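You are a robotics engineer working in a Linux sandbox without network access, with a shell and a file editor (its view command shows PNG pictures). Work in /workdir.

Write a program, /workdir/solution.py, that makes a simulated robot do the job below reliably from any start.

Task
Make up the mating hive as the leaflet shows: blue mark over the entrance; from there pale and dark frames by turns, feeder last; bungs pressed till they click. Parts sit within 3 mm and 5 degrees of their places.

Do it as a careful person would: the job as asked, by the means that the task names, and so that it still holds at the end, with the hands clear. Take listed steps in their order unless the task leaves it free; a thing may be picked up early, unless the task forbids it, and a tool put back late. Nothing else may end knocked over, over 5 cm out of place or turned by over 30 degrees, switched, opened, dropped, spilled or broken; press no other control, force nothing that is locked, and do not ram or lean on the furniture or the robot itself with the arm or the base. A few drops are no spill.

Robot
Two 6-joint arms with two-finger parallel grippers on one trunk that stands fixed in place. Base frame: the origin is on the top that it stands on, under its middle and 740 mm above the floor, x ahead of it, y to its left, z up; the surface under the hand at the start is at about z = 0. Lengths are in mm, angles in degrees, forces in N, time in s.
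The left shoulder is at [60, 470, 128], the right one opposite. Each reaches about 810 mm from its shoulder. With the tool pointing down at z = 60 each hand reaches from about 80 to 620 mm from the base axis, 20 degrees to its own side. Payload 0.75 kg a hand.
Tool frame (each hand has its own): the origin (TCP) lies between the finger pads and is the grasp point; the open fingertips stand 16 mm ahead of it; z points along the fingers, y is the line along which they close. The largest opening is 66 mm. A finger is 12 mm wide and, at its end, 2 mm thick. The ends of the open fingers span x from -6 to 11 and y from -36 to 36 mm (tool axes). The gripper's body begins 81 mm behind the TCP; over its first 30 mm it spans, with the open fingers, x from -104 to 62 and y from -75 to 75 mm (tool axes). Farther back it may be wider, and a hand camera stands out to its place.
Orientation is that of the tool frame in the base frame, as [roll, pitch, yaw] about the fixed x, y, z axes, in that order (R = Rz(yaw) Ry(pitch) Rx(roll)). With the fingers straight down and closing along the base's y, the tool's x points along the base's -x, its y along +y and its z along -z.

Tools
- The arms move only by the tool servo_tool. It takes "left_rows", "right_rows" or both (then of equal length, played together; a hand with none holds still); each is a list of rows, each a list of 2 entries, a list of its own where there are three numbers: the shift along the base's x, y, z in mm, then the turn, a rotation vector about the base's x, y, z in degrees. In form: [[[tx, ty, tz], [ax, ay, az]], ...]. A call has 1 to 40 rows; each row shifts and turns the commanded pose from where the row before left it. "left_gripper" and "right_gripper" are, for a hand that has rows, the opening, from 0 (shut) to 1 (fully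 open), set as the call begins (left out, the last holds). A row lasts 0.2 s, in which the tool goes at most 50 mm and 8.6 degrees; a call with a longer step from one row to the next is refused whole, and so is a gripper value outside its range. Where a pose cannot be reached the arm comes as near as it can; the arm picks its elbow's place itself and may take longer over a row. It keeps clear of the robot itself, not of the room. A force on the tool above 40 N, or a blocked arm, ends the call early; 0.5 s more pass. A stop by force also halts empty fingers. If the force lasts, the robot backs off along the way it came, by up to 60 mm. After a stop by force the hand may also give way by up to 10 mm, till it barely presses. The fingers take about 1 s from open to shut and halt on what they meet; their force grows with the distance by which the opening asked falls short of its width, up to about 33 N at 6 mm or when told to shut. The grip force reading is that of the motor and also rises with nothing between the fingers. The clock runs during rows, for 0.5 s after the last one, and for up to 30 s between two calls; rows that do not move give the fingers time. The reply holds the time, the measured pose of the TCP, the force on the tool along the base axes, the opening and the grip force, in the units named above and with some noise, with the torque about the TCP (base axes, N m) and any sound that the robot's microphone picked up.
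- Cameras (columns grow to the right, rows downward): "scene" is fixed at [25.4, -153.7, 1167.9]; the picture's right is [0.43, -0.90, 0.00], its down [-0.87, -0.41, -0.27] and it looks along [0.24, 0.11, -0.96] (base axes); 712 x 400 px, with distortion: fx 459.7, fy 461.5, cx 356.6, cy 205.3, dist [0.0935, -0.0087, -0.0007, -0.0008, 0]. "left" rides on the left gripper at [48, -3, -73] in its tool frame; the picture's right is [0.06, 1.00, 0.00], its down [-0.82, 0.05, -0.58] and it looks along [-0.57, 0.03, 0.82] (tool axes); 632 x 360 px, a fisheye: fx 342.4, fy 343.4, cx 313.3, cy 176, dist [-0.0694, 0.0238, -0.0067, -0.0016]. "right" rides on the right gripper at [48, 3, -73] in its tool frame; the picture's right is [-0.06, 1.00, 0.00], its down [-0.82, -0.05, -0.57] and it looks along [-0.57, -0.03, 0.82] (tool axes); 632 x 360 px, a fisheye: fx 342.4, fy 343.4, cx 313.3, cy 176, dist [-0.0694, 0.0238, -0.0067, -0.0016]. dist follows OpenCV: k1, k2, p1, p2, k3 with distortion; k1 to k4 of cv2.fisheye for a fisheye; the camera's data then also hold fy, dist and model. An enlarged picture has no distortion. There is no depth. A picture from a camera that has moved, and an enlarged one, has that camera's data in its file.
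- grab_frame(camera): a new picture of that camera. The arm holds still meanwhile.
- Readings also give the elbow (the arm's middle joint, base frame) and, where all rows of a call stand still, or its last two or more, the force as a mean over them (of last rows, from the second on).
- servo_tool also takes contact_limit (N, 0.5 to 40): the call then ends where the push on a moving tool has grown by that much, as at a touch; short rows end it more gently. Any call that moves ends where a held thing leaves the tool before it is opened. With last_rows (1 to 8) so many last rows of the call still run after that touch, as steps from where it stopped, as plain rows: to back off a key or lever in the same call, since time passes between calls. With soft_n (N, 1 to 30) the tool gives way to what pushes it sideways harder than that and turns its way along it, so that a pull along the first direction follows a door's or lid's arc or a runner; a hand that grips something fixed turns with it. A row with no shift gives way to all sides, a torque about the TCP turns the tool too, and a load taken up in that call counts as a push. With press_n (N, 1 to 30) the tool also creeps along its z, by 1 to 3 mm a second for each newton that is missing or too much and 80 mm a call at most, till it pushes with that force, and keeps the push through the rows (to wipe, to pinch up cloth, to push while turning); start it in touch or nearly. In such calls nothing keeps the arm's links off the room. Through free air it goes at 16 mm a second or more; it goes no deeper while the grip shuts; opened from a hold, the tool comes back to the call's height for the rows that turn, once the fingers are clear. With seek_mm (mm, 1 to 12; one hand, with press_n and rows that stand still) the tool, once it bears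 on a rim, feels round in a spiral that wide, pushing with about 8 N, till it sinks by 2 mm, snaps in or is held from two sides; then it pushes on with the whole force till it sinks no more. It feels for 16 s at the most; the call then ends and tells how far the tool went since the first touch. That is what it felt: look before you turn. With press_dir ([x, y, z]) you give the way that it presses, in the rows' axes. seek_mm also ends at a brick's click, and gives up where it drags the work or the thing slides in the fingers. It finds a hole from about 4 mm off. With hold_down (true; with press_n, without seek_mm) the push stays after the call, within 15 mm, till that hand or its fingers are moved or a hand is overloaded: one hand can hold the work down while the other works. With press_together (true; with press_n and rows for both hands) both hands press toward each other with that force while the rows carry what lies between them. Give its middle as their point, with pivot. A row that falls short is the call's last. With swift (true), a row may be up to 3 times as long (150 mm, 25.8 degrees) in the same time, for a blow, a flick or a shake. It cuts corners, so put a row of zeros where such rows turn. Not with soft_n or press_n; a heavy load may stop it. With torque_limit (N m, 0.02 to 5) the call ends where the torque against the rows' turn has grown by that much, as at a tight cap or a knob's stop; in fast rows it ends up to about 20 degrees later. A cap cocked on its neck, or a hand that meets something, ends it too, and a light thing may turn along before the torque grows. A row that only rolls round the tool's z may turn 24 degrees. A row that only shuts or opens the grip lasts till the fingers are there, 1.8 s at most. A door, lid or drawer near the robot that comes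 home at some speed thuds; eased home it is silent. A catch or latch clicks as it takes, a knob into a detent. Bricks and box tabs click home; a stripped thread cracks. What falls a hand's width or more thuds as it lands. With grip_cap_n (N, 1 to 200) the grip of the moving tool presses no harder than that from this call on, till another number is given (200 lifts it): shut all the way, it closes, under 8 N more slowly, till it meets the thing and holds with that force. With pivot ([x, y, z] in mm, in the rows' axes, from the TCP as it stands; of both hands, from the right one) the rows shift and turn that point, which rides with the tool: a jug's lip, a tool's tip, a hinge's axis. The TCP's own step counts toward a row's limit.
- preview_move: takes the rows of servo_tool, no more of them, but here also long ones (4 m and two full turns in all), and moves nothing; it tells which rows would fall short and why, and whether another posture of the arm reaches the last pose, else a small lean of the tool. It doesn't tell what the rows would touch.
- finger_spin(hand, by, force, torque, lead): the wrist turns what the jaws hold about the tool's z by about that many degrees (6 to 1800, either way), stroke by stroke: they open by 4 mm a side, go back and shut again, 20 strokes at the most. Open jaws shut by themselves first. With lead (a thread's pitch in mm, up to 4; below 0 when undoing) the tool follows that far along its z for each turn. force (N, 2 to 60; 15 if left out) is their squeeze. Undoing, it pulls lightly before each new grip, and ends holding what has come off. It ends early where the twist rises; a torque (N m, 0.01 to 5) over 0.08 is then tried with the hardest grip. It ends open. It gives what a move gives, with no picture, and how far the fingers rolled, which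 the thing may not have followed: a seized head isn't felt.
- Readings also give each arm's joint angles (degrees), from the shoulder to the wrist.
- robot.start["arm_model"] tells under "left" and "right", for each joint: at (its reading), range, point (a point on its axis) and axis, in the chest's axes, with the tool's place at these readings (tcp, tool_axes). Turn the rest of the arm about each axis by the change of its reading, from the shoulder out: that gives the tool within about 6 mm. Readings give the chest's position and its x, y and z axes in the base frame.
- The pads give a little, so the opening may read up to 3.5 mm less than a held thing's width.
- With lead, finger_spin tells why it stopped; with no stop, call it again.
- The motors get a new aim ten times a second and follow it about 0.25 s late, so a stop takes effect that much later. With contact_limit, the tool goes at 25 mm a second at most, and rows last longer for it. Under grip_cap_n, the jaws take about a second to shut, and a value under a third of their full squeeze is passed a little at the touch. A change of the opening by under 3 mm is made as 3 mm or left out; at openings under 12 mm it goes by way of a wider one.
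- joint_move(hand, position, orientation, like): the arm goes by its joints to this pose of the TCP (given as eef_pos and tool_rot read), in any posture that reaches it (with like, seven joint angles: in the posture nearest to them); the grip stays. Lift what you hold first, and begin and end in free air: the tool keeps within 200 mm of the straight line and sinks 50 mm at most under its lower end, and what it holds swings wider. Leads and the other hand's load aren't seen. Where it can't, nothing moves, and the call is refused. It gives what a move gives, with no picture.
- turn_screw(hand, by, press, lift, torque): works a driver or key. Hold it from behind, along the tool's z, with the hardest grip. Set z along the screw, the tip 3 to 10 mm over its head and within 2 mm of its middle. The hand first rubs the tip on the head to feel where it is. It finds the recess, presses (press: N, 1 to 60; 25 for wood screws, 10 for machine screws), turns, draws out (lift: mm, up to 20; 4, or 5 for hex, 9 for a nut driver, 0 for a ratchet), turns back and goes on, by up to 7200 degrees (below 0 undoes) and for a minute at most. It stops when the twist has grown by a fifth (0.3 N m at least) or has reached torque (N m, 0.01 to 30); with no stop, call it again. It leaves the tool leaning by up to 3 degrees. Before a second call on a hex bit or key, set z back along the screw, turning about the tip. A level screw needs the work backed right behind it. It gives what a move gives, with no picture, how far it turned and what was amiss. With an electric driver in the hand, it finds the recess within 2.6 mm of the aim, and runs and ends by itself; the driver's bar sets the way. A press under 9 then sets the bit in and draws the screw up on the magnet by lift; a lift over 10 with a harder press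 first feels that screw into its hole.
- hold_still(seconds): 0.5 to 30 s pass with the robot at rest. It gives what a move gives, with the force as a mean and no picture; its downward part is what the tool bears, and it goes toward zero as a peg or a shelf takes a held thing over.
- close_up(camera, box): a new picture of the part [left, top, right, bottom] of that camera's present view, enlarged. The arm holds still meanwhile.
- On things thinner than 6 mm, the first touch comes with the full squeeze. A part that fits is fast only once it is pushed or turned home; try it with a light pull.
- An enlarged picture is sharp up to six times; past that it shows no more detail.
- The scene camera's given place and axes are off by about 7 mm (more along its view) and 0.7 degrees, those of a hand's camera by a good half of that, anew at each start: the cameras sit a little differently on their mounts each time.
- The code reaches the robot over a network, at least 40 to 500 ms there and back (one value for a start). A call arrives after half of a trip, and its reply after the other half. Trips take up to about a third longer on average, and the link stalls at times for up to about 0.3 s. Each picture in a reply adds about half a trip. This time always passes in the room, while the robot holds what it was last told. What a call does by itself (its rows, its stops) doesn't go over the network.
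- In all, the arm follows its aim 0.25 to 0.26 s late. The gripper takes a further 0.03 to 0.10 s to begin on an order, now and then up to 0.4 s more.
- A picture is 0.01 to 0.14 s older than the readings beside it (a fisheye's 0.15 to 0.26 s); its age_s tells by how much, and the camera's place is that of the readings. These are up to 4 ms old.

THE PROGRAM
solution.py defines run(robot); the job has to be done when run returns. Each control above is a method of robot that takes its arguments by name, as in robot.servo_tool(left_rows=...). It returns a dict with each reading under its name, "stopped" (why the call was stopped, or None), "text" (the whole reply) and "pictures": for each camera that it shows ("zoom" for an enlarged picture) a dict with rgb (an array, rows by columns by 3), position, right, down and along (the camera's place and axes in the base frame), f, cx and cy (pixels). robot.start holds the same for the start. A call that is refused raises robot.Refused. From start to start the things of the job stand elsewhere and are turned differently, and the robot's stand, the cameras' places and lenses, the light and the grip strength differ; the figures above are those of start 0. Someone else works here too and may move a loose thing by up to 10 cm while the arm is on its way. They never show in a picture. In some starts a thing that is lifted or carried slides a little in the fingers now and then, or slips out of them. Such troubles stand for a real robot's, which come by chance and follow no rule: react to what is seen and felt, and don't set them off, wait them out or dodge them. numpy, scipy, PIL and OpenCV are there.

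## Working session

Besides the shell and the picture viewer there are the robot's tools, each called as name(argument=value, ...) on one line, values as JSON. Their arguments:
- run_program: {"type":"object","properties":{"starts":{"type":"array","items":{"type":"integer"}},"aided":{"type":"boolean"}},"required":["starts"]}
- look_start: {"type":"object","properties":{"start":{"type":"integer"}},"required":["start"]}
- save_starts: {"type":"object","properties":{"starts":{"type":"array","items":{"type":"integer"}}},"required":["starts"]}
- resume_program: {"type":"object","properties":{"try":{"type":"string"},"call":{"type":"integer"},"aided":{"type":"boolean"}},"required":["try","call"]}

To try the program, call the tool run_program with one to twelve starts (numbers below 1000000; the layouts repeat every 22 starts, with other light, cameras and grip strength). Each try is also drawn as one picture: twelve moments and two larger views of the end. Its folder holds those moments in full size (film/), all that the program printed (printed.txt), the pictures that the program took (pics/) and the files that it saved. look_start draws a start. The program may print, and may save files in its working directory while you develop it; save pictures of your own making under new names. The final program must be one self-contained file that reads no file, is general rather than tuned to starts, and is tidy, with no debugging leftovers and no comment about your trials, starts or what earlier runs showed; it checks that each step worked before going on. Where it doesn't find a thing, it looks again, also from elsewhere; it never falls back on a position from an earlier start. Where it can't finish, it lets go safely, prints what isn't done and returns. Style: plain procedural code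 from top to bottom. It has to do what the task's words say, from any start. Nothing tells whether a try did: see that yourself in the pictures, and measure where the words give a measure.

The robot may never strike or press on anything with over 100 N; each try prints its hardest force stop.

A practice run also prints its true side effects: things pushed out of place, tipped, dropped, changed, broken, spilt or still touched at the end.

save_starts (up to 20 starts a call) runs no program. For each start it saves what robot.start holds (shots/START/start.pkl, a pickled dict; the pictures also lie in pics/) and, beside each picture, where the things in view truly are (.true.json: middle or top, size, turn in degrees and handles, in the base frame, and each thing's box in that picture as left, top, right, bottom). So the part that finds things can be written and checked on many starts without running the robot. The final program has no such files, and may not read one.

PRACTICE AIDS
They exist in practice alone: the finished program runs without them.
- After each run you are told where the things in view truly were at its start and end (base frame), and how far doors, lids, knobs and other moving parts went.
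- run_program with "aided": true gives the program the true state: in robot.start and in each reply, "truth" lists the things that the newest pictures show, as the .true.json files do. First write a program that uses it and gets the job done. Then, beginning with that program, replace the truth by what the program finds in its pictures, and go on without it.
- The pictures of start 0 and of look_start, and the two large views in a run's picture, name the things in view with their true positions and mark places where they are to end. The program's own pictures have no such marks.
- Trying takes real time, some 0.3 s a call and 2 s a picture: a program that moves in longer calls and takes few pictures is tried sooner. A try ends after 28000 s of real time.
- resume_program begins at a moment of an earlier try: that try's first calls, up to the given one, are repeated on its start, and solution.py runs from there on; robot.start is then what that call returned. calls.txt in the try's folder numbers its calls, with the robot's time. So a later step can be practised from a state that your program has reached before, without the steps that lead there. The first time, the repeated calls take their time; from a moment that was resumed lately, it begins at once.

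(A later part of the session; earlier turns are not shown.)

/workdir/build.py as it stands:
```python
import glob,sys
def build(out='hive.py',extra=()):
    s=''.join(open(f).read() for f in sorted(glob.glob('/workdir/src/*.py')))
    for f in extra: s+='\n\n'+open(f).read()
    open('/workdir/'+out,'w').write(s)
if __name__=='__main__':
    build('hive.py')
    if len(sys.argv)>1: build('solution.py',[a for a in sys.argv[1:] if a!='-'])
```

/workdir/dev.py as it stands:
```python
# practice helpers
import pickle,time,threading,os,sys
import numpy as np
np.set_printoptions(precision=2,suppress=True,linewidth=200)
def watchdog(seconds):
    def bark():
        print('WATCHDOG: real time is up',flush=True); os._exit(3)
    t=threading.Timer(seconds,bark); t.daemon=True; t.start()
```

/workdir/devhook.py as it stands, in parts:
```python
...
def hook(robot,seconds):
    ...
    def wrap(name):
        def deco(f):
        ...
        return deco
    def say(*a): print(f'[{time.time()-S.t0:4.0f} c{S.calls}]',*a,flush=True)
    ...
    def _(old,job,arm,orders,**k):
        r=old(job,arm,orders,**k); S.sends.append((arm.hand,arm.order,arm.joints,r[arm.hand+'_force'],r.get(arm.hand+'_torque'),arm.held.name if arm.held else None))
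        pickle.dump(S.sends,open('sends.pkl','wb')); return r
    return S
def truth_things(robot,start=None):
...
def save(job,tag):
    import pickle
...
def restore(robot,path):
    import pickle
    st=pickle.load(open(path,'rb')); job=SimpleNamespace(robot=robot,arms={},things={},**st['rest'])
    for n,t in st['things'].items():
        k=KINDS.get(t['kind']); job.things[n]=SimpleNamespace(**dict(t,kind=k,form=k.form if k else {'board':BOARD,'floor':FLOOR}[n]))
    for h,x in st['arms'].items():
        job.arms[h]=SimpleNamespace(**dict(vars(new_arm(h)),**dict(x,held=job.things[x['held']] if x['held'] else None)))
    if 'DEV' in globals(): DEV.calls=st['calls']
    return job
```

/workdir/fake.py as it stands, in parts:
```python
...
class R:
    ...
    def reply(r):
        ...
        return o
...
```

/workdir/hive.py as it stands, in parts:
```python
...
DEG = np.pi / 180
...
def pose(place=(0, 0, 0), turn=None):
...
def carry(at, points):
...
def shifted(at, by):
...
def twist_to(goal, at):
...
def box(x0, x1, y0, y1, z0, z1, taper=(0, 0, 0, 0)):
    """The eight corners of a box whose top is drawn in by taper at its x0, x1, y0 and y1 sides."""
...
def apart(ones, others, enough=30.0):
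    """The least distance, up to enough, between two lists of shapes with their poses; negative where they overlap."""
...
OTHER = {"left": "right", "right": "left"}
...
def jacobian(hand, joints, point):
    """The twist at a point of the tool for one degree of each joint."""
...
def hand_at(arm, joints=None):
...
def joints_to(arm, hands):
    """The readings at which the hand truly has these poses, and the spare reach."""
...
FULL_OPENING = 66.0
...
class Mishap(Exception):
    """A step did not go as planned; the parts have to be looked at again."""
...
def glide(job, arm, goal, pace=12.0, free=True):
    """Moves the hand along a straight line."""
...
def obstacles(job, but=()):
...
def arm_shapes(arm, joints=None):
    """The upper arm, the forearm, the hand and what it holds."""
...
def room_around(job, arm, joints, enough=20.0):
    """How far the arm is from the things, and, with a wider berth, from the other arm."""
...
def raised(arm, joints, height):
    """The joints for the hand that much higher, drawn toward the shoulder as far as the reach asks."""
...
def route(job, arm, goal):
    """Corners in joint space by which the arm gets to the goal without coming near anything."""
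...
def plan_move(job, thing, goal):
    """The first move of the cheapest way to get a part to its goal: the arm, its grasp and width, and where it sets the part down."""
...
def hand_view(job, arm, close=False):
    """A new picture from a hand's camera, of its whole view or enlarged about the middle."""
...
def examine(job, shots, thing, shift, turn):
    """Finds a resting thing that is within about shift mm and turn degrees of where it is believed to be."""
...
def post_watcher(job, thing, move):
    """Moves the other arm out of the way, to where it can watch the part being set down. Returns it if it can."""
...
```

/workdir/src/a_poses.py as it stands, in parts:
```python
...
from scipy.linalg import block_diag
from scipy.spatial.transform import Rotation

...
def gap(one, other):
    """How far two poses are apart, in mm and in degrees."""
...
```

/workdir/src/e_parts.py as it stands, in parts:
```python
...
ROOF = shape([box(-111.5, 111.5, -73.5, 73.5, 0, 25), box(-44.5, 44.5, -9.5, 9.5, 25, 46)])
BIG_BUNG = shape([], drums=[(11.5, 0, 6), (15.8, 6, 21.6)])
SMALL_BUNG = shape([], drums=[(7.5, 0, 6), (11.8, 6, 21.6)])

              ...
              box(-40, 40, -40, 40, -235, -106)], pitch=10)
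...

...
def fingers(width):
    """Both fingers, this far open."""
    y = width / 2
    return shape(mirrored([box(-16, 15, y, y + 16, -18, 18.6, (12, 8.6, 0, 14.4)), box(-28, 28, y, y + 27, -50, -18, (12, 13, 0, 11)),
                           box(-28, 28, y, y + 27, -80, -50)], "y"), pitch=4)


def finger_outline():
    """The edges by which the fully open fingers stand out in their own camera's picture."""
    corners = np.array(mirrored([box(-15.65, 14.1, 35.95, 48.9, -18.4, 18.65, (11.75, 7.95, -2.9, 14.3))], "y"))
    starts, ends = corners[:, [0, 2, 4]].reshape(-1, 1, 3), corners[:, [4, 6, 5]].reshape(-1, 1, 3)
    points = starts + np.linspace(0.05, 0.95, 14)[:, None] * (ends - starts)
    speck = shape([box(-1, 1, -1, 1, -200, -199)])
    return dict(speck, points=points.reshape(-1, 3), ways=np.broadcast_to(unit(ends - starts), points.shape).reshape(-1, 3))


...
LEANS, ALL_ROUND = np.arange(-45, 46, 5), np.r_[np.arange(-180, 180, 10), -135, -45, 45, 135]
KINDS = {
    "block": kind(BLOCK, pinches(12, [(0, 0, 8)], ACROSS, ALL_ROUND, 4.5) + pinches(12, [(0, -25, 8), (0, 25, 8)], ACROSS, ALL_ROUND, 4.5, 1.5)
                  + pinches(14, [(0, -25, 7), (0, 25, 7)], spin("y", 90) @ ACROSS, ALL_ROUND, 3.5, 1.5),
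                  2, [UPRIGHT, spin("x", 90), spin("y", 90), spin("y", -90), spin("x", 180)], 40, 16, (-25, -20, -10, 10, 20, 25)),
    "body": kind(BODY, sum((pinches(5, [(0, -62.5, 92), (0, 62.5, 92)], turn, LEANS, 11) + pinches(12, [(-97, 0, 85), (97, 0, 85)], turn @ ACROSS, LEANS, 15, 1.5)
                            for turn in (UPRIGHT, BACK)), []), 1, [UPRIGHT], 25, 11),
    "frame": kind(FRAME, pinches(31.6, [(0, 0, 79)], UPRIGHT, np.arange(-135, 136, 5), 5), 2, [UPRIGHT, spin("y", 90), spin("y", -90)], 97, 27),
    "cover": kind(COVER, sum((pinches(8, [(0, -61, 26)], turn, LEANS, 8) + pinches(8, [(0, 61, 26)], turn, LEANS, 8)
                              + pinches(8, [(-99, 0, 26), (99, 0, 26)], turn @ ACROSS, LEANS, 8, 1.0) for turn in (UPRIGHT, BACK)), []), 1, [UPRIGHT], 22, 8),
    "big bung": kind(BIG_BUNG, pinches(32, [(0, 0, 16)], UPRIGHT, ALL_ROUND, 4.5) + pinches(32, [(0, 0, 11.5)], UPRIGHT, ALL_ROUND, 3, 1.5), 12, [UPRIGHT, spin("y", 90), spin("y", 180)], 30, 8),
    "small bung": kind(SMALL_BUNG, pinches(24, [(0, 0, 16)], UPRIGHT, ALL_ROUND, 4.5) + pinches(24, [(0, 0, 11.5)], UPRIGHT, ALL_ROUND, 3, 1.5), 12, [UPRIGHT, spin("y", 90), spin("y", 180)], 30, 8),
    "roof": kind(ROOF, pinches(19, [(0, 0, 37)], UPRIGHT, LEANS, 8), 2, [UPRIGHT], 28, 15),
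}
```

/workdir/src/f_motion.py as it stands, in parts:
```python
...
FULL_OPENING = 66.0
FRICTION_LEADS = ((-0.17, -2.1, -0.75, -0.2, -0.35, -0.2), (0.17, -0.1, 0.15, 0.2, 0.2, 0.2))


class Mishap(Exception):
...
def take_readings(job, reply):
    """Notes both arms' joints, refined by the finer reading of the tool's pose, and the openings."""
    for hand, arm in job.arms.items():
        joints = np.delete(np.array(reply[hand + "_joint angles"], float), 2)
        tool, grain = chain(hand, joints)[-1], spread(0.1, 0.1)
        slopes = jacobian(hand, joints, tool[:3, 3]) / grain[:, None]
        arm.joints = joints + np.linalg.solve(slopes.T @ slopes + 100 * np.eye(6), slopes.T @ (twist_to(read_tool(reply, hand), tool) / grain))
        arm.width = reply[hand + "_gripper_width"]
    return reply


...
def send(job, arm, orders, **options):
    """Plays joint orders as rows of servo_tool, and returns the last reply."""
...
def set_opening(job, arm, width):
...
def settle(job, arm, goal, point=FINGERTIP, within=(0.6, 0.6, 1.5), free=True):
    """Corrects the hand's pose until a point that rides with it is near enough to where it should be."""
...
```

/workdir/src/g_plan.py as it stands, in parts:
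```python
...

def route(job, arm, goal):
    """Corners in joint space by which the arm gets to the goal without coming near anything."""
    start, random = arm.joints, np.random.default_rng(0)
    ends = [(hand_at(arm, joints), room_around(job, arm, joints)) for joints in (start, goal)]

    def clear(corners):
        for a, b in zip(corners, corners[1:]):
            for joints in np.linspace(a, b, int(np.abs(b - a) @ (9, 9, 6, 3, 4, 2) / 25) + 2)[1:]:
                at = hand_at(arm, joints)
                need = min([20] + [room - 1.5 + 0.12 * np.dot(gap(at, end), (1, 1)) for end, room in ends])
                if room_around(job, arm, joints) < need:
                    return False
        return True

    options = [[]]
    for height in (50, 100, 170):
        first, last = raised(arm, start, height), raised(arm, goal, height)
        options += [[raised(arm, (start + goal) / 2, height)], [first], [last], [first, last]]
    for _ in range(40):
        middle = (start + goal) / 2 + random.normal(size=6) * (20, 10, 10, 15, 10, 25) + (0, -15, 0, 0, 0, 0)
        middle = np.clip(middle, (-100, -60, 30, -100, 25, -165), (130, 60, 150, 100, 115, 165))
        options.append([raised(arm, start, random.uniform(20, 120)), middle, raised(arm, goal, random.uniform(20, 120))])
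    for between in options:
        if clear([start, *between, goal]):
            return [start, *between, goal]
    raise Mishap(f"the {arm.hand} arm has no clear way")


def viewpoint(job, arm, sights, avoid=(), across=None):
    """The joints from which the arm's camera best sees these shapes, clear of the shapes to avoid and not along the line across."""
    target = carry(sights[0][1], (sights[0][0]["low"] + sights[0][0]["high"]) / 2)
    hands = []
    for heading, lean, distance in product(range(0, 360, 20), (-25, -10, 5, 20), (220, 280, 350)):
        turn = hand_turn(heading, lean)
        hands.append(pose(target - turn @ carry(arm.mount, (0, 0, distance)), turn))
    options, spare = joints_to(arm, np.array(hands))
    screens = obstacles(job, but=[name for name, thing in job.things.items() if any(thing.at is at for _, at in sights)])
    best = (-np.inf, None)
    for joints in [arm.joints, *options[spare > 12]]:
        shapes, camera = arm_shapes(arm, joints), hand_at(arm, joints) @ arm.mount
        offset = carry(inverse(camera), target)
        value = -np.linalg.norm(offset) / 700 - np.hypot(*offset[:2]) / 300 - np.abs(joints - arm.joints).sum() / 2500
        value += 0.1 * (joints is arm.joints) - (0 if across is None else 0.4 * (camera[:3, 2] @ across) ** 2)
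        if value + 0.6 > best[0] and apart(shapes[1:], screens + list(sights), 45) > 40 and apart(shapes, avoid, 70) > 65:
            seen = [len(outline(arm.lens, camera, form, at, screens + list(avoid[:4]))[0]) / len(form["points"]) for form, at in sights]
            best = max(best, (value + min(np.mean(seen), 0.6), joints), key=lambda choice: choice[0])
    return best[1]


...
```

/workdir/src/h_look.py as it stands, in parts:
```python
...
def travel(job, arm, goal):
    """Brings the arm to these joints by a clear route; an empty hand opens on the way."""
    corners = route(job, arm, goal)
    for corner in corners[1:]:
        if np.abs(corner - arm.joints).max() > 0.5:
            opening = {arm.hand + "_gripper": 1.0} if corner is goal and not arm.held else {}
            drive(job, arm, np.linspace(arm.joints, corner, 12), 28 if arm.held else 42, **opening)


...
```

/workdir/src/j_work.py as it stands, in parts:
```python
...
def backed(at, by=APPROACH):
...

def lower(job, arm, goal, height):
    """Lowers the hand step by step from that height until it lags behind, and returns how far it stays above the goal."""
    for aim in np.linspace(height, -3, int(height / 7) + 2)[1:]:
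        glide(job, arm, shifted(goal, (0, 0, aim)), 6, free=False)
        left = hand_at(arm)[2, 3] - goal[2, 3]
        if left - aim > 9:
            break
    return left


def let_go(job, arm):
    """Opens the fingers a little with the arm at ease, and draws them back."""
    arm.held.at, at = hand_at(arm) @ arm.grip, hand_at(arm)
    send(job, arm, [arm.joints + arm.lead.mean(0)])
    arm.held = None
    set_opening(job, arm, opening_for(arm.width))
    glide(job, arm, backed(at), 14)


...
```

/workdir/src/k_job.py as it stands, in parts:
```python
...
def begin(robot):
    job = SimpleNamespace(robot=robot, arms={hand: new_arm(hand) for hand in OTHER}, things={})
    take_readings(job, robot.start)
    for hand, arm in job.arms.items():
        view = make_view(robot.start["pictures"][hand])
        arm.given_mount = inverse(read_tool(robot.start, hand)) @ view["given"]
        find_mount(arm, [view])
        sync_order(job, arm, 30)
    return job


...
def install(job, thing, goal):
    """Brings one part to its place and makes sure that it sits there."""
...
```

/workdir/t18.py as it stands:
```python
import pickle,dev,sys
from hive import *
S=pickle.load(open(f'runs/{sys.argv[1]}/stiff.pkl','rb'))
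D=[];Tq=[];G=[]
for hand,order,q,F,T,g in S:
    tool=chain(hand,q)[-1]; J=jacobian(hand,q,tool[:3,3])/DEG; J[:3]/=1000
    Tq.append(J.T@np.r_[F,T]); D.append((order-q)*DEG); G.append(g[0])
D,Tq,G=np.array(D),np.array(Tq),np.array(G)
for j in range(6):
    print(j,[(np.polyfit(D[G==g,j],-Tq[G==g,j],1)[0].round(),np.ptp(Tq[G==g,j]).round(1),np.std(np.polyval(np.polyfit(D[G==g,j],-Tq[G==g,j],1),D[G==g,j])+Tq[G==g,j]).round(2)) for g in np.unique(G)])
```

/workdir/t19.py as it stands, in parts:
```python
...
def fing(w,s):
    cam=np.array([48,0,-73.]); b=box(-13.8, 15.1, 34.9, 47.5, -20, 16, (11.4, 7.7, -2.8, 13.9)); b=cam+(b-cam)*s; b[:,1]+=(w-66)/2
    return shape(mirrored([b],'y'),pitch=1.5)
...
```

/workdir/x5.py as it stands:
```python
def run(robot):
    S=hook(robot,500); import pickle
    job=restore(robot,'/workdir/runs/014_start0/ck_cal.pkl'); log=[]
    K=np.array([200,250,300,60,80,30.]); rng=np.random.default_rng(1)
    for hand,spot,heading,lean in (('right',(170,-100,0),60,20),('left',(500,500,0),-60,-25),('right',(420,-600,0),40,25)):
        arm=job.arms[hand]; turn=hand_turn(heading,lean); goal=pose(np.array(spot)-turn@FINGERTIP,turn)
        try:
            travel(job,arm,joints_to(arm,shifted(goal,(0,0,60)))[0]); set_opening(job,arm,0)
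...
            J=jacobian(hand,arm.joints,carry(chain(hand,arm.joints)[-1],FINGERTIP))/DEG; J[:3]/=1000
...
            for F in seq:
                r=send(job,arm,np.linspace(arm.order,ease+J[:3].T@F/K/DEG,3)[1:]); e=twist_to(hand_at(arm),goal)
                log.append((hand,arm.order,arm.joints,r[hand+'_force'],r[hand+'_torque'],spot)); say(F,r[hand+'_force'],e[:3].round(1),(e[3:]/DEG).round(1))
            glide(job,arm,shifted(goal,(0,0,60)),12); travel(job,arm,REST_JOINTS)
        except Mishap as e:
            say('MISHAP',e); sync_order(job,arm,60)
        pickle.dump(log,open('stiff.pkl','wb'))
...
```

View /workdir/v/a.png

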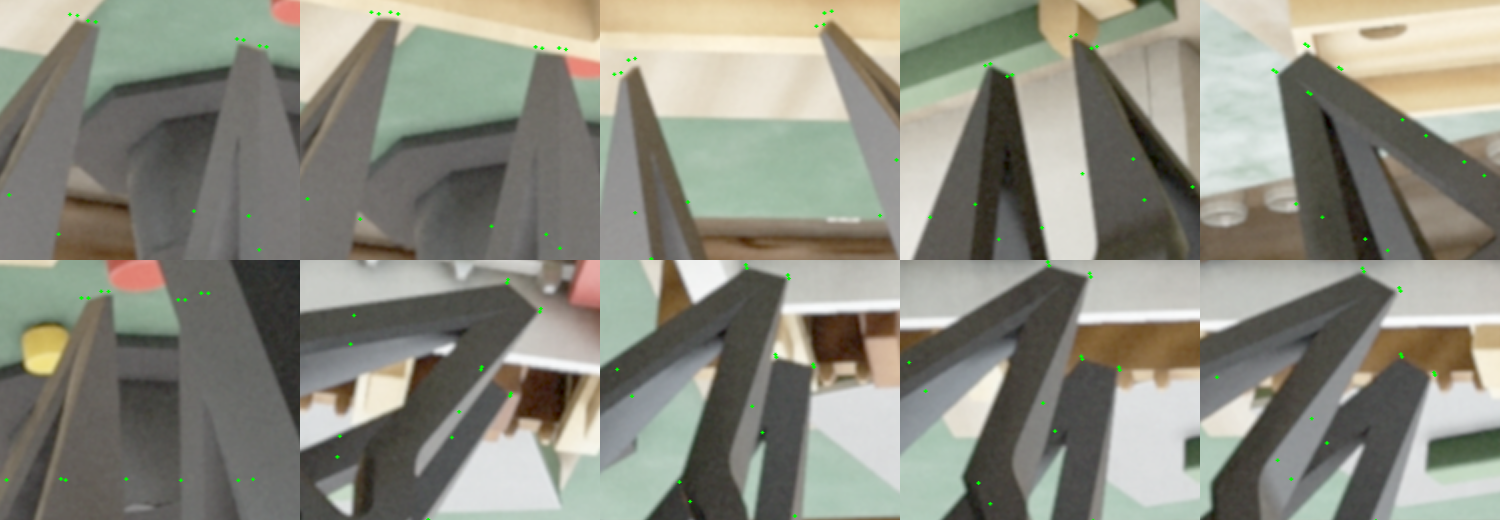

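```bash
cd /workdir; python3 - <<'EOF'
s=open('src/e_parts.py').read()
s=s.replace("FINGERTIP = np.array([2.5, 0, 16])","FINGERTIP = np.array([1.2, 0, 18.6])")
s=s.replace("box(-14, 16, y, y + 16, -20, 16, (11, 8, 0, 14.5)), box(-28, 28, y, y + 27, -50, -20, (14, 12, 0, 11))","box(-16, 15, y, y + 16, -18, 18.6, (12, 8.6, 0, 14.4)), box(-28, 28, y, y + 27, -50, -18, (12, 13, 0, 11))")
s=s.replace("box(-13.8, 15.1, 34.9, 47.5, -20, 16, (11.4, 7.7, -2.8, 13.9))","box(-15.65, 14.1, 35.95, 48.9, -18.4, 18.65, (11.75, 7.95, -2.9, 14.3))")
s=s.replace("ALL_ROUND, 3.5)","ALL_ROUND, 4.5)").replace("ALL_ROUND, 3.5, 1.5)","ALL_ROUND, 4.5, 1.5)").replace("ALL_ROUND, 2.5, 1.5)","ALL_ROUND, 3.5, 1.5)")
s=s.replace("turn, LEANS, 9)","turn, LEANS, 11)").replace("np.arange(-135, 136, 5), 4)","np.arange(-135, 136, 5), 5)").replace("ALL_ROUND, 3) +","ALL_ROUND, 4.5) +").replace("ALL_ROUND, 2, 1.5)","ALL_ROUND, 3, 1.5)").replace("UPRIGHT, LEANS, 7)","UPRIGHT, LEANS, 8)")
s=s.replace("drums=[(11.5, 0, 8), (16, 8, 22)]","drums=[(11.5, 0, 6), (15.8, 6, 21.6)]").replace("drums=[(7.5, 0, 8), (12, 8, 22)]","drums=[(7.5, 0, 6), (11.8, 6, 21.6)]")
open('src/e_parts.py','w').write(s)
s=open('x5.py').read()
s=s.replace("glide(job,arm,shifted(goal,(0,0,8)),12); glide(job,arm,shifted(goal,(0,0,-2)),6,free=False); ease=arm.order",
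"""glide(job,arm,shifted(goal,(0,0,14)),12)
            for z in range(12,-6,-2):
                r=glide(job,arm,shifted(goal,(0,0,z)),6,free=False); lag=hand_at(arm)[2,3]-goal[2,3]-z; say('down',z,round(lag,1),r[hand+'_force'])
                if lag>2.5: break
            goal=hand_at(arm); ease=arm.joints+arm.lead.mean(0)""")
s=s.replace("seq=[(0,0,-f) for f in (4,8,12,16,20)]+[(a,b,-20) for a,b in ((5,0),(8,0),(0,0),(-5,0),(-8,0),(0,0),(0,5),(0,8),(0,0),(0,-5),(0,-8),(0,0))]+[(0,0,-f) for f in (25,20,15,10,5,0)]",
"seq=[(0,0,-f) for f in (4,8,12,16,20)]+[(a,b,-20) for a,b in ((6,0),(0,0),(-6,0),(0,0),(0,6),(0,0),(0,-6),(0,0))]+[(0,0,-f) for f in (24,20,15,10,5,0)]")
s=s.replace("K=np.array([170,200,300,60,80,30.])","K=np.array([200,250,300,60,80,30.])").replace("    print('.\\n'*30)\n","    print('.'*1500)\n")
open('x5.py','w').write(s)
EOF
python3 build.py devhook.py x5.py
```

```text
(no output)
```

resume_program(try="014_start0", call=28)

```text
start 0: the program ran to its end; ended at 208 s after 91 calls; force stops 0; side effects: none; picture: runs/018_start0/film.png
truly, at the start (base frame, mm): entrance block middle [212.0, 174.0, 15.0], turned -18.0 degrees; hive body middle [405.0, 125.0, 59.0], turned -90.0 degrees; pale wax frame middle [417.0, -225.0, 56.0], turned -90.0 degrees; dark comb frame middle [249.0, -225.0, 56.0], turned -90.0 degrees; pale wax frame middle [291.0, -225.0, 56.0], turned -90.0 degrees; dark comb frame middle [333.0, -225.0, 56.0], turned -90.0 degrees; pale wax frame middle [501.0, -225.0, 56.0], turned -90.0 degrees; dark comb frame middle [459.0, -225.0, 56.0], turned -90.0 degrees; frame feeder middle [375.0, -225.0, 56.0], turned -90.0 degrees; hive inner cover middle [408.0, 344.0, 27.0], turned -111.0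 degrees; hive roof middle [398.0, -426.0, 32.0], turned 111.0 degrees; feed bung middle [131.0, 269.0, 11.0], turned 16.0 degrees; queen cell bung middle [143.0, 369.0, 11.0], turned 163.0 degrees; hive floor middle [374.0, -50.0, 28.0], turned -90.0 degrees; hive work board middle [375.0, -50.0, 40.0], turned -90.0 degrees; hive leaflet middle [671.0, 31.0, 133.0], turned -92.0 degrees
truly, at the end (base frame, mm): entrance block middle [212.0, 174.0, 15.0], turned -18.0 degrees; hive body middle [405.0, 125.0, 59.0], turned -90.0 degrees; pale wax frame middle [417.0, -225.0, 56.0], turned -90.0 degrees; dark comb frame middle [249.0, -225.0, 56.0], turned -90.0 degrees; pale wax frame middle [291.0, -225.0, 56.0], turned -90.0 degrees; dark comb frame middle [333.0, -225.0, 56.0], turned -90.0 degrees; pale wax frame middle [501.0, -225.0, 56.0], turned -90.0 degrees; dark comb frame middle [459.0, -225.0, 56.0], turned -90.0 degrees; frame feeder middle [375.0, -225.0, 56.0], turned -90.0 degrees; hive inner cover middle [408.0, 344.0, 27.0], turned -111.0 degrees; hive roof middle [398.0, -426.0, 32.0], turned 111.0 degrees; feed bung middle [131.0, 269.0, 11.0], turned 16.0 degrees; queen cell bung middle [143.0, 369.0, 11.0], turned 163.0 degrees
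[ 0.   0.1 -0.1] [-0.2  0.1  0.1]
[  76 c105] (0, 0, -20) [2.1, 0.2, 19.1] [-0.   0.1 -0.2] [-0.2  0.1  0.1]
[  76 c106] (-6, 0, -20) [9.6, 0.2, 17.8] [-0.   0.2 -0.1] [-0.2  0.1  0.2]
[  77 c107] (0, 0, -20) [2.2, 2.2, 15.1] [-0.   0.2 -0.1] [-0.2  0.   0.3]
[  78 c108] (0, 6, -20) [2.6, -4.1, 14.3] [-0.   0.1  0. ] [-0.2  0.   0.3]
[  79 c109] (0, 0, -20) [1.2, 1.9, 13.9] [-0.   0.1  0. ] [-0.2  0.   0.3]
[  80 c110] (0, -6, -20) [-0.5, 6.2, 20.8] [ 0.1  0.2 -0.2] [-0.3  0.3 -0.1]
[  80 c111] (0, 0, -20) [2.1, -1.3, 20.6] [ 0.1  0.2 -0.2] [-0.3  0.2 -0. ]
[  81 c112] (0, 0, -24) [3.8, -0.1, 21.7] [ 0.   0.2 -0.2] [-0.3  0.1 -0. ]
[  82 c113] (0, 0, -20) [1.7, 1.5, 15.7] [ 0.1  0.1 -0.1] [-0.3  0.2  0. ]
[  83 c114] (0, 0, -15) [0.4, 2.5, 11.1] [0.1 0.1 0. ] [-0.2  0.2 -0. ]
[  84 c115] (0, 0, -10) [-0.4, 2.2, 8.1] [0.1 0.  0. ] [-0.2  0.2 -0.1]
[  85 c116] (0, 0, -5) [-1.1, 0.9, 4.7] [0.1 0.  0.1] [-0.2  0.2 -0. ]
[  86 c117] (0, 0, 0) [0.8, 0.5, 0.8] [0.3 0.1 0.6] [-0.1  0.   0.3]
.........................................................................................................................................................................................................................................................................................................................................................................................................................................................................................................................................................................................................................................................................................................................................................................................................................................................................................................................................................................................................................................................................................................................................................................................................................................................................................................................................................................................................................................................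...................................................................................................
```

```bash
cd /workdir; grep -v '^\.\.' runs/018_start0/printed.txt | cut -c12-100 | awk 'NR<=27 || /MISHAP/'; python3 t18.py 018_start0 2>/dev/null | sed 's/np.float64//g'
```

```text
down 12 -0.0 [-0.6, -4.4, 0.1]
down 10 0.0 [-1.7, -2.1, 2.1]
down 8 -0.2 [0.4, 0.8, 2.6]
down 6 -0.3 [-0.5, 1.2, 3.3]
down 4 -0.4 [-0.2, -1.5, 8.0]
down 2 1.6 [-1.9, -5.9, 12.4]
down 0 3.6 [-2.2, -8.9, 20.5]
(0, 0, -4) [0.9, 3.6, 3.8] [-0.1  0.   0. ] [-0.   0.   0.3]
(0, 0, -8) [1.4, 4.8, 5.7] [ 0.  -0.   0.1] [ 0.  -0.1  0.1]
(0, 0, -12) [1.5, 4.3, 6.7] [-0.  -0.1  0.1] [-0.  -0.2  0.2]
(0, 0, -16) [3.3, 4.8, 8.3] [-0.  -0.2  0.1] [-0.  -0.1  0.1]
(0, 0, -20) [2.5, 7.4, 12.6] [ 0.  -0.2  0.1] [-0.  0.  0.]
(6, 0, -20) [-1.8, 7.2, 13.0] [ 0.  -0.2  0.1] [ 0.   0.1 -0. ]
(0, 0, -20) [2.3, 8.8, 15.3] [ 0.1 -0.2  0.1] [ 0.   0.  -0.2]
(-6, 0, -20) [8.0, 8.0, 15.3] [ 0.1 -0.3  0.1] [-0.  -0.  -0.1]
(0, 0, -20) [3.4, 8.7, 15.5] [ 0.  -0.3  0. ] [-0.   0.1  0.1]
(0, 6, -20) [1.5, -2.7, 14.7] [ 0.  -0.3  0. ] [0.  0.1 0. ]
(0, 0, -20) [3.3, 8.4, 14.1] [ 0.  -0.3  0.1] [-0.  0.  0.]
(0, -6, -20) [4.5, 13.1, 15.4] [ 0.1 -0.4  0.1] [-0.  -0.  -0.1]
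(0, 0, -20) [2.7, 8.5, 15.0] [ 0.  -0.5  0.1] [-0.1  0.1  0.1]
(0, 0, -24) [1.8, 7.9, 20.2] [ 0.  -0.5  0.1] [-0.  0.  0.]
(0, 0, -20) [1.1, 3.4, 17.2] [ 0.  -0.5  0.1] [-0.   0.1 -0. ]
(0, 0, -15) [1.9, 4.6, 8.5] [-0.1 -0.5  0.1] [-0.1 -0.   0.1]
(0, 0, -10) [1.7, 4.7, 10.2] [-0.1 -0.4  0.1] [-0.  -0.   0.1]
(0, 0, -5) [0.6, 1.4, 1.8] [-0.2 -0.4  0.1] [-0.1 -0.1  0.3]
(0, 0, 0) [0.7, 1.2, 2.0] [-0.2 -0.5  0. ] [-0.1  0.   0.3]
down 12 -0.1 [1.9, 0.6, 2.4]
0 [((148.0), (3.5), (0.29)), ((151.0), (3.5), (0.38)), ((194.0), (5.5), (0.35))]
1 [((205.0), (7.8), (0.61)), ((220.0), (8.0), (0.67)), ((242.0), (12.6), (1.0))]
2 [((362.0), (9.3), (0.62)), ((380.0), (8.2), (0.69)), ((371.0), (8.3), (1.09))]
3 [((24.0), (1.0), (0.15)), ((67.0), (1.9), (0.14)), ((70.0), (2.9), (0.16))]
4 [((120.0), (3.7), (0.2)), ((112.0), (2.8), (0.19)), ((92.0), (3.5), (0.48))]
5 [((5.0), (0.2), (0.05)), ((1.0), (0.2), (0.04)), ((-4.0), (0.1), (0.03))]
```

```bash
cd /workdir; python3 - <<'EOF'
s=open('src/f_motion.py').read()
s=s.replace('''(0.17, -0.1, 0.15, 0.2, 0.2, 0.2))
''','''(0.17, -0.1, 0.15, 0.2, 0.2, 0.2))
STIFFNESS = np.array([170, 225, 370, 67, 110, 30]) * 1000 * DEG ** 2
''')
s=s.replace('''refined by the finer reading of the tool's pose, and the openings."""
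''','''refined by the finer reading of the tool's pose, the openings, and any click."""
    job.clicked |= any(sound in str(reply.get("heard")) for sound in ("snap", "click"))
''')
s+='''

def bear_down(job, arm, point, forces):
    """Pushes straight down at a point with each force in turn, until something clicks. Each joint is ordered as far on as it yields."""
    per_newton = -jacobian(arm.hand, arm.joints + arm.errors[6:12], point)[2] / STIFFNESS
    ease = arm.joints + arm.lead.mean(0) + np.clip(20 * per_newton, -1, 1) * np.ptp(arm.lead, axis=0) / 2
    for force in forces:
        reply = send(job, arm, np.linspace(arm.order, ease + force * per_newton, 3)[1:])
        if job.clicked or reply[arm.hand + "_force"][2] > 34:
            break


def relax(job, arm):
    send(job, arm, np.linspace(arm.order, arm.joints + arm.lead.mean(0), 3)[1:])
'''
open('src/f_motion.py','w').write(s)
s=open('src/j_work.py').read()
a=s.index('def lower('); b=s.index('def let_go(')
s=s[:a]+'''def lower(job, arm, goal, height):
    """Lowers the hand step by step from that height until it lags behind, and returns how far it stays above the goal."""
    for aim in np.linspace(height, 0, int(height / 6) + 2)[1:]:
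        glide(job, arm, shifted(goal, (0, 0, aim)), 6, free=False)
        if hand_at(arm)[2, 3] - goal[2, 3] > aim + 6:
            break
    else:
        bear_down(job, arm, carry(hand_at(arm), FINGERTIP), [3])
    return hand_at(arm)[2, 3] - goal[2, 3]


'''+s[b:]
s=s.replace("    send(job, arm, [arm.joints + arm.lead.mean(0)])\n","    relax(job, arm)\n")
s+='''

def press_home(job, arm, bung):
    """Presses a bung that stands in its hole with the shut fingertips, until it clicks."""
    turn, top = hand_at(arm)[:3, :3], carry(bung.at, (0, 0, 22))
    tip = min((FINGERTIP + (side, 0, 0) for side in (-4, 4)), key=lambda corner: turn[2] @ corner)
    touch = pose(top - turn @ tip, turn)
    set_opening(job, arm, 0)
    glide(job, arm, shifted(touch, (0, 0, 10)), 14)
    settle(job, arm, shifted(touch, (0, 0, 6)), within=(2, 2, 3))
    glide(job, arm, touch, 5, free=False)
    bear_down(job, arm, top, range(4, 60, 4))
    relax(job, arm)
    glide(job, arm, backed(shifted(touch, (0, 0, 10))), 14)
'''
open('src/j_work.py','w').write(s)
s=open('src/k_job.py').read()
s=s.replace("things={})","things={}, clicked=False)")
open('src/k_job.py','w').write(s)
s=open('devhook.py').read()
s=s.replace("job=SimpleNamespace(robot=robot,arms={},things={},**st['rest'])","job=SimpleNamespace(**dict(dict(robot=robot,arms={},things={},clicked=False),**st['rest']))")
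s=s.replace("        pickle.dump(S.sends,open('sends.pkl','wb')); return r\n","""        if getattr(S,'push',0): say('    push',r[arm.hand+'_force'],twist_to(hand_at(arm),S.push[0])[:3].round(1))
        return r
    @wrap('bear_down')
    def _(old,job,arm,point,forces):
        S.push=[hand_at(arm)] if len(forces)>1 else 0
        try: old(job,arm,point,forces)
        finally: S.push=0
""")
open('devhook.py','w').write(s)
EOF
cat > x4.py <<'EOF'
def run(robot):
    S=hook(robot,700)
    job=restore(robot,'/workdir/runs/014_start0/ck_cover.pkl'); T=job.things; T['cover'].firm=True
    for name,on,off in (('small bung','cover',(-40,0,10)),('big bung','cover',(62,0,10)),('roof','cover',(0,0,22))):
        goal=T[on].at@pose(off); job.clicked=False
        try:
            say('RESULT',name,install(job,T[name],goal),twist_to(T[name].at,goal)[:3].round(1))
            if 'bung' in name:
                arm=min(job.arms.values(),key=lambda a:np.linalg.norm(carry(hand_at(a),FINGERTIP)-goal[:3,3]))
                press_home(job,arm,T[name]); examine(job,[hand_view(job,arm),hand_view(job,job.arms[OTHER[arm.hand]],True)],T[name],2.5,2.5)
        except Mishap as e: say('MISHAP',e); return
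        save(job,name.replace(' ','_'))
    print('.'*1200)
EOF
python3 build.py devhook.py x4.py
```

```text
(no output)
```

resume_program(try="014_start0", call=357)

```text
start 0: the program ran to its end; ended at 688 s after 101 calls; force stops 0; side effects: none; picture: runs/019_start0/film.png
truly, at the start (base frame, mm): entrance block middle [212.0, 174.0, 15.0], turned -18.0 degrees; hive body middle [405.0, 125.0, 59.0], turned -90.0 degrees; pale wax frame middle [417.0, -225.0, 56.0], turned -90.0 degrees; dark comb frame middle [249.0, -225.0, 56.0], turned -90.0 degrees; pale wax frame middle [291.0, -225.0, 56.0], turned -90.0 degrees; dark comb frame middle [333.0, -225.0, 56.0], turned -90.0 degrees; pale wax frame middle [501.0, -225.0, 56.0], turned -90.0 degrees; dark comb frame middle [459.0, -225.0, 56.0], turned -90.0 degrees; frame feeder middle [375.0, -225.0, 56.0], turned -90.0 degrees; hive inner cover middle [408.0, 344.0, 27.0], turned -111.0 degrees; hive roof middle [398.0, -426.0, 32.0], turned 111.0 degrees; feed bung middle [131.0, 269.0, 11.0], turned 16.0 degrees; queen cell bung middle [143.0, 369.0, 11.0], turned 163.0 degrees; hive floor middle [374.0, -50.0, 28.0], turned -90.0 degrees; hive work board middle [375.0, -50.0, 40.0], turned -90.0 degrees; hive leaflet middle [671.0, 31.0, 133.0], turned -92.0 degrees
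truly, at the end (base frame, mm): entrance block middle [294.0, -50.0, 28.0], turned 90.0 degrees; hive body middle [391.0, -50.0, 86.0], turned -90.0 degrees; dark comb frame middle [443.0, -51.0, 91.0], turned -90.0 degrees; frame feeder middle [471.0, -51.0, 91.0], turned -90.0 degrees; hive inner cover middle [391.0, -51.0, 147.0], turned -90.0 degrees; hive roof middle [398.0, -426.0, 32.0], turned 111.0 degrees; feed bung middle [131.0, 269.0, 11.0], turned 16.0 degrees; queen cell bung middle [351.0, -50.0, 148.0], turned -61.0 degrees; hive floor middle [375.0, -51.0, 28.0], turned -90.0 degrees; hive work board middle [375.0, -50.0, 40.0], turned -90.0 degrees; hive leaflet middle [671.0, 31.0, 133.0], turned -92.0 degrees
[   3 c379] PLAN small bung left  w 24 tip [-1. -2. 12.] lean 30@-90 camtop goal [349.7 -50.8 139.5]
[  10 c383]   look1 l:93/0.77 d[ 1.9 -0.9 -0.5]0.2 | small bung 46/0.80 at[142.2 368.4  -0.5] d[-0.8 -0.6 -0.5][-0.3 -0.5 -0. ]
[  12 c385]    settle 0 [-0.5  0.2 -1.5] 0.3
[  14 c386]    settle 0 [ 0.2 -0.3  0.5] 0.4
[  15 c387]    width 22.2 of 24
[  38 c394]   look2 l:137/0.74 d[ 0.2 -0.8  0.3]0.2 r:449/0.71 d[ 0.2 -0.2  0.1]0.0 | small bung 85/0.54 at[349.8 -50.2 148.9] d[-0.   0.6 -1.9][ 0.9  0.4 -0. ]
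[  43 c395]    settle 1 [-0.3  0.1 -0.8] 0.2
[  55 c399]    lower [-0.1  0.   1.2] [-0.2 -0.   0.1] F [-1.1, 1.7, 4.0] w 22.2
[  65 c404]   look3 l:214/0.79 d[-0.1 -0.5 -0.3]0.1 r:477/0.76 d[ 0.2 -0.2 -0. ]0.0 | small bung 104/0.62 at[349.5 -50.4 140.7] d[-0.1  0.5 -0.1][-0.   0.2 -0. ]
[  65 c404] RESULT small bung True [-0.2  0.4  1.1]
[  68 c407]    settle 1 [-0.5 -0.   1.6] 0.2
[  72 c409]     push [0.8, 0.4, 7.5] [-0.1 -0.  -0.2]
[  75 c410]     push [-1.4, 3.6, 9.8] [ 1.3  0.8 -1.4]
[  77 c411]     push [1.0, 1.1, 15.3] [ 2.1  1.3 -2.2]
[  80 c412]     push [-0.9, 1.8, 16.5] [ 2.2  1.5 -3.6]
[  82 c413]     push [-0.6, 1.2, 20.8] [ 1.1  1.6 -4. ]
[  84 c414]    SOUND heard snap
[  84 c414]     push [1.5, -3.2, 25.6] [ 0.5  1.3 -4.4]
[  91 c418]   look4 l:191/0.77 d[-0.2  0.5  0.2]0.1 r:472/0.77 d[0.1 0.1 0.1]0.0 | small bung 90/0.58 at[349.9 -50.1 136.6] d[ 0.3  0.3 -4.1][-2.8  0.1 -0. ]
[  91 c418] CHECKPOINT small_bung call 418
[  96 c457] PLAN big bung left  w 32 tip [ 1. -3. 13.] lean 40@-30 camtop goal [451.7 -51.  139.9]
[ 101 c458] MISHAP the left arm has no clear way
```

```bash
cd /workdir; grep -v '^\.\.' runs/019_start0/printed.txt | cut -c7-170
```

```text
c379] PLAN small bung left  w 24 tip [-1. -2. 12.] lean 30@-90 camtop goal [349.7 -50.8 139.5]
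c383]   look1 l:93/0.77 d[ 1.9 -0.9 -0.5]0.2 | small bung 46/0.80 at[142.2 368.4  -0.5] d[-0.8 -0.6 -0.5][-0.3 -0.5 -0. ]
c385]    settle 0 [-0.5  0.2 -1.5] 0.3
c386]    settle 0 [ 0.2 -0.3  0.5] 0.4
c387]    width 22.2 of 24
c394]   look2 l:137/0.74 d[ 0.2 -0.8  0.3]0.2 r:449/0.71 d[ 0.2 -0.2  0.1]0.0 | small bung 85/0.54 at[349.8 -50.2 148.9] d[-0.   0.6 -1.9][ 0.9  0.4 -0. ]
c395]    settle 1 [-0.3  0.1 -0.8] 0.2
c399]    lower [-0.1  0.   1.2] [-0.2 -0.   0.1] F [-1.1, 1.7, 4.0] w 22.2
c404]   look3 l:214/0.79 d[-0.1 -0.5 -0.3]0.1 r:477/0.76 d[ 0.2 -0.2 -0. ]0.0 | small bung 104/0.62 at[349.5 -50.4 140.7] d[-0.1  0.5 -0.1][-0.   0.2 -0. ]
c404] RESULT small bung True [-0.2  0.4  1.1]
c407]    settle 1 [-0.5 -0.   1.6] 0.2
c409]     push [0.8, 0.4, 7.5] [-0.1 -0.  -0.2]
c410]     push [-1.4, 3.6, 9.8] [ 1.3  0.8 -1.4]
c411]     push [1.0, 1.1, 15.3] [ 2.1  1.3 -2.2]
c412]     push [-0.9, 1.8, 16.5] [ 2.2  1.5 -3.6]
c413]     push [-0.6, 1.2, 20.8] [ 1.1  1.6 -4. ]
c414]    SOUND heard snap
c414]     push [1.5, -3.2, 25.6] [ 0.5  1.3 -4.4]
c418]   look4 l:191/0.77 d[-0.2  0.5  0.2]0.1 r:472/0.77 d[0.1 0.1 0.1]0.0 | small bung 90/0.58 at[349.9 -50.1 136.6] d[ 0.3  0.3 -4.1][-2.8  0.1 -0. ]
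c418] CHECKPOINT small_bung call 418
c457] PLAN big bung left  w 32 tip [ 1. -3. 13.] lean 40@-30 camtop goal [451.7 -51.  139.9]
c458] MISHAP the left arm has no clear way
```

```bash
cd /workdir; cat > t20.py <<'EOF'
import dev,time
exec(open('hive.py').read()); exec(open('devhook.py').read())
from types import SimpleNamespace as N
job=restore(N(preview_move=lambda **k:{'text':''}),'runs/019_start0/ck_small_bung.pkl'); T=job.things
goal=T['cover'].at@pose((62,0,10)); thing=T['big bung']
for lean in (0,):
    m=plan_move(job,thing,goal); arm=m.arm; other=job.arms[OTHER[arm.hand]]
    print(m.hand[:3,2],arm.joints,other.joints)
    def travel(job,a,g): print('travel',a.hand,g,len(route(job,a,g))); a.joints=g
    w=post_watcher(job,thing,m)
    g=joints_to(arm,backed(thing.at@m.grasp))[0]; print(g,room_around(job,arm,g),room_around(job,arm,arm.joints))
    for q in (g,arm.joints):
        sh=arm_shapes(arm,q); print([round(apart(sh[1:],[o],40),1) for o in obstacles(job)],apart(sh,arm_shapes(other),90))
    t=time.time(); print(route(job,arm,g),time.time()-t)
EOF
timeout 300 python3 t20.py 2>&1 | sed 's/np.float64//g' | tail -12
```

```text
[ 0.56 -0.32 -0.76] [ 52.31  25.34  58.86  18.77  72.28 138.94] [ 31.8    4.61  77.6   17.33  90.11 -72.36]
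travel right [ 25.35  27.89  44.22  18.56 103.01 -74.68] 2
[ 97.44   8.03 123.09 -22.7   84.89 -28.52] 20.0 20.0
[40, (32.9), 40, 40, 40, 40, 40, 40, 40, 40, 40, (29.7), 40, 40, 40, 40, 40, 40, 40, 40] 90
[40, 40, 40, 40, 40, 40, 40, 40, 40, 40, 40, 40, 40, 40, 40, 40, 40, 40, 40, 40] 90
Traceback (most recent call last):
  File "/workdir/t20.py", line 14, in <module>
    t=time.time(); print(route(job,arm,g),time.time()-t)
                         ~~~~~^^^^^^^^^^^
  File "<string>", line 804, in route
Mishap: the left arm has no clear way
```

```bash
cd /workdir; sed -i '$d' t20.py; cat >> t20.py <<'EOF'
    names=['table','mast','footL','footR','leaf']+list(T)
    for a,b in ((arm.joints,g),(raised(arm,arm.joints,100),raised(arm,g,100)),(raised(arm,g,100),g)):
      print('--')
      for q in np.linspace(a,b,9):
        sh=arm_shapes(arm,q); d=[apart(sh[1:],[o],40) for o in obstacles(job)]; print(q.round(),hand_at(arm,q)[:3,3].round(),names[np.argmin(d)],round(min(d),1),round(room_around(job,arm,q),1))
EOF
timeout 300 python3 t20.py 2>&1 | sed 's/np.float64//g' | tail -30
```

```text
--
[ 52.  25.  59.  19.  72. 139.] [350. -15. 236.] table 40 20.0
[ 58.  23.  67.  14.  74. 118.] [297.  -8. 198.] cover 12.3 12.3
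[64. 21. 75.  8. 75. 97.] [247.  10. 163.] cover 17.0 17.0
[69. 19. 83.  3. 77. 76.] [202.  38. 133.] table 40 20.0
[75. 17. 91. -2. 79. 55.] [164.  73. 109.] mast 25.2 20.0
[81. 15. 99. -7. 80. 34.] [135. 112.  91.] mast -1.3 -1.3
[ 86.  12. 107. -12.  82.  13.] [115. 155.  78.] mast -14.2 -14.2
[ 92.  10. 115. -18.  83.  -8.] [103. 197.  71.] mast -6.5 -6.5
[ 97.   8. 123. -23.  85. -29.] [100. 236.  68.] big bung 29.7 20.0
--
[ 52.  29.  33.  18.  94. 146.] [338.   1. 336.] table 40 20.0
[ 58.  25.  43.  13.  95. 123.] [291.   4. 305.] table 40 20.0
[ 63.  21.  53.   8.  96. 100.] [246.  17. 276.] table 40 20.0
[69. 17. 63.  2. 97. 78.] [204.  40. 249.] table 40 20.0
[75. 13. 73. -3. 98. 55.] [167.  71. 225.] mast 25.2 20.0
[80. 10. 83. -8. 99. 32.] [138. 109. 205.] mast -2.9 -2.9
[ 86.   6.  94. -13. 101.   9.] [117. 151. 189.] mast -14.8 -14.8
[ 92.   2. 104. -18. 102. -13.] [104. 194. 177.] mast -7.0 -7.0
[ 97.  -2. 114. -23. 103. -36.] [100. 236. 168.] mast 32.9 20.0
--
[ 97.  -2. 114. -23. 103. -36.] [100. 236. 168.] mast 32.9 20.0
[ 97.  -1. 115. -23. 101. -35.] [100. 234. 155.] mast 31.2 20.0
[ 97.   0. 116. -23.  98. -34.] [100. 233. 143.] mast 29.9 20.0
[ 97.   2. 117. -23.  96. -33.] [100. 232. 130.] mast 29.2 20.0
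[ 97.   3. 118. -23.  94. -32.] [100. 232. 117.] mast 29.0 20.0
[ 97.   4. 120. -23.  92. -31.] [100. 232. 105.] mast 29.2 20.0
[ 97.   5. 121. -23.  89. -30.] [100. 233.  93.] mast 30.0 20.0
[ 97.   7. 122. -23.  87. -29.] [100. 235.  80.] mast 31.2 20.0
[ 97.   8. 123. -23.  85. -29.] [100. 236.  68.] big bung 29.7 20.0
```

```bash
cd /workdir; python3 - <<'EOF'
s=open('src/g_plan.py').read()
a=s.index('def route('); b=s.index('def viewpoint(')
s=s[:a]+'''def route(job, arm, goal):
    """Corners in joint space by which the arm gets to the goal without coming near anything."""
    start, random = arm.joints, np.random.default_rng(len(arm.sightings))
    ends = [(hand_at(arm, joints), room_around(job, arm, joints)) for joints in (start, goal)]
    strays = np.linspace(start, goal, 200) + random.normal(size=(200, 6)) * (20, 15, 25, 20, 20, 40) - (0, 10, 10, 0, 0, 0)
    strays = np.clip(strays, (-100, -60, 25, -100, 25, -165), (130, 60, 150, 100, 115, 165))
    corners = [start, goal] + [raised(arm, joints, height) for joints in (start, (start + goal) / 2, goal) for height in (50, 100, 170)]
    corners = np.array(corners + [joints for joints in strays if hand_at(arm, joints)[2, 2] < -0.6])
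    lengths = np.abs(corners[:, None] - corners) @ (9, 9, 6, 3, 4, 2)

    def roomy(joints):
        at = hand_at(arm, joints)
        return room_around(job, arm, joints) >= min([20] + [room - 1.5 + 0.12 * sum(gap(at, end)) for end, room in ends])

    @cache
    def clear(a, b):
        between = np.linspace(corners[a], corners[b], int(lengths[a, b] / 25) + 2)[1:]
        return all(map(roomy, random.permutation(between)))

    costs = lengths + 300
    for _ in range(600):
        totals, onward = dijkstra(costs, indices=1, return_predecessors=True)
        if np.isinf(totals[0]):
            break
        path = [0]
        while path[-1] != 1:
            path.append(onward[path[-1]])
        blocked = next(([(a, slice(None))] for a in path if not clear(a, a)), None)
        blocked = blocked or next(([(a, b)] for a, b in zip(path, path[1:]) if not clear(a, b)), None)
        if not blocked:
            return corners[path]
        costs[blocked[0]] = costs[blocked[0][::-1]] = np.inf
    raise Mishap(f"the {arm.hand} arm has no clear way")


'''+s[b:]
s=s.replace('''        blocked = next(([(a, slice(None))] for a in path if not clear(a, a)), None)
        blocked = blocked or next(([(a, b)] for a, b in zip(path, path[1:]) if not clear(a, b)), None)
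        if not blocked:
            return corners[path]
        costs[blocked[0]] = costs[blocked[0][::-1]] = np.inf
''','''        blocked = next((leg for leg in [*zip(path, path), *zip(path, path[1:])] if not clear(*leg)), None)
        if not blocked:
            return corners[path]
        a, b = blocked if blocked[0] != blocked[1] else (blocked[0], slice(None))
        costs[a, b] = costs[b, a] = np.inf
''')
open('src/g_plan.py','w').write(s)
s=open('src/a_poses.py').read()
s=s.replace("from scipy.spatial.transform","from scipy.sparse.csgraph import dijkstra\nfrom scipy.spatial.transform")
open('src/a_poses.py','w').write(s)
s=open('src/h_look.py').read()
s=s.replace('''    corners = route(job, arm, goal)
    for corner in corners[1:]:
        if np.abs(corner - arm.joints).max() > 0.5:
            opening = {arm.hand + "_gripper": 1.0} if corner is goal and not arm.held else {}
''','''    for corner in route(job, arm, goal)[1:]:
        opening = {arm.hand + "_gripper": 1.0} if (corner == goal).all() and not arm.held else {}
        if np.abs(corner - arm.joints).max() > 0.5 or (opening and arm.width < FULL_OPENING - 2):
''')
open('src/h_look.py','w').write(s)
EOF
python3 build.py; sed -i '/names=\[/,$d' t20.py; echo '    t=time.time(); print(route(job,arm,g),time.time()-t)' >> t20.py; timeout 300 python3 t20.py 2>&1 | sed 's/np.float64//g' | tail -5; python3 mont.py v/a.png 4 0.55 $(for i in $(seq 0 19); do echo shots/$i/pics/000_scene.png; done)
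```

```text
[40, 40, 40, 40, 40, 40, 40, 40, 40, 40, 40, 40, 40, 40, 40, 40, 40, 40, 40, 40] 90
[[ 52.31  25.34  58.86  18.77  72.28 138.94]
 [ 55.78  15.41  67.69  10.13  84.14 130.33]
 [ 64.67   0.45 122.72   3.58  86.4   43.12]
 [ 97.44   8.03 123.09 -22.7   84.89 -28.52]] 1.719200849533081
```

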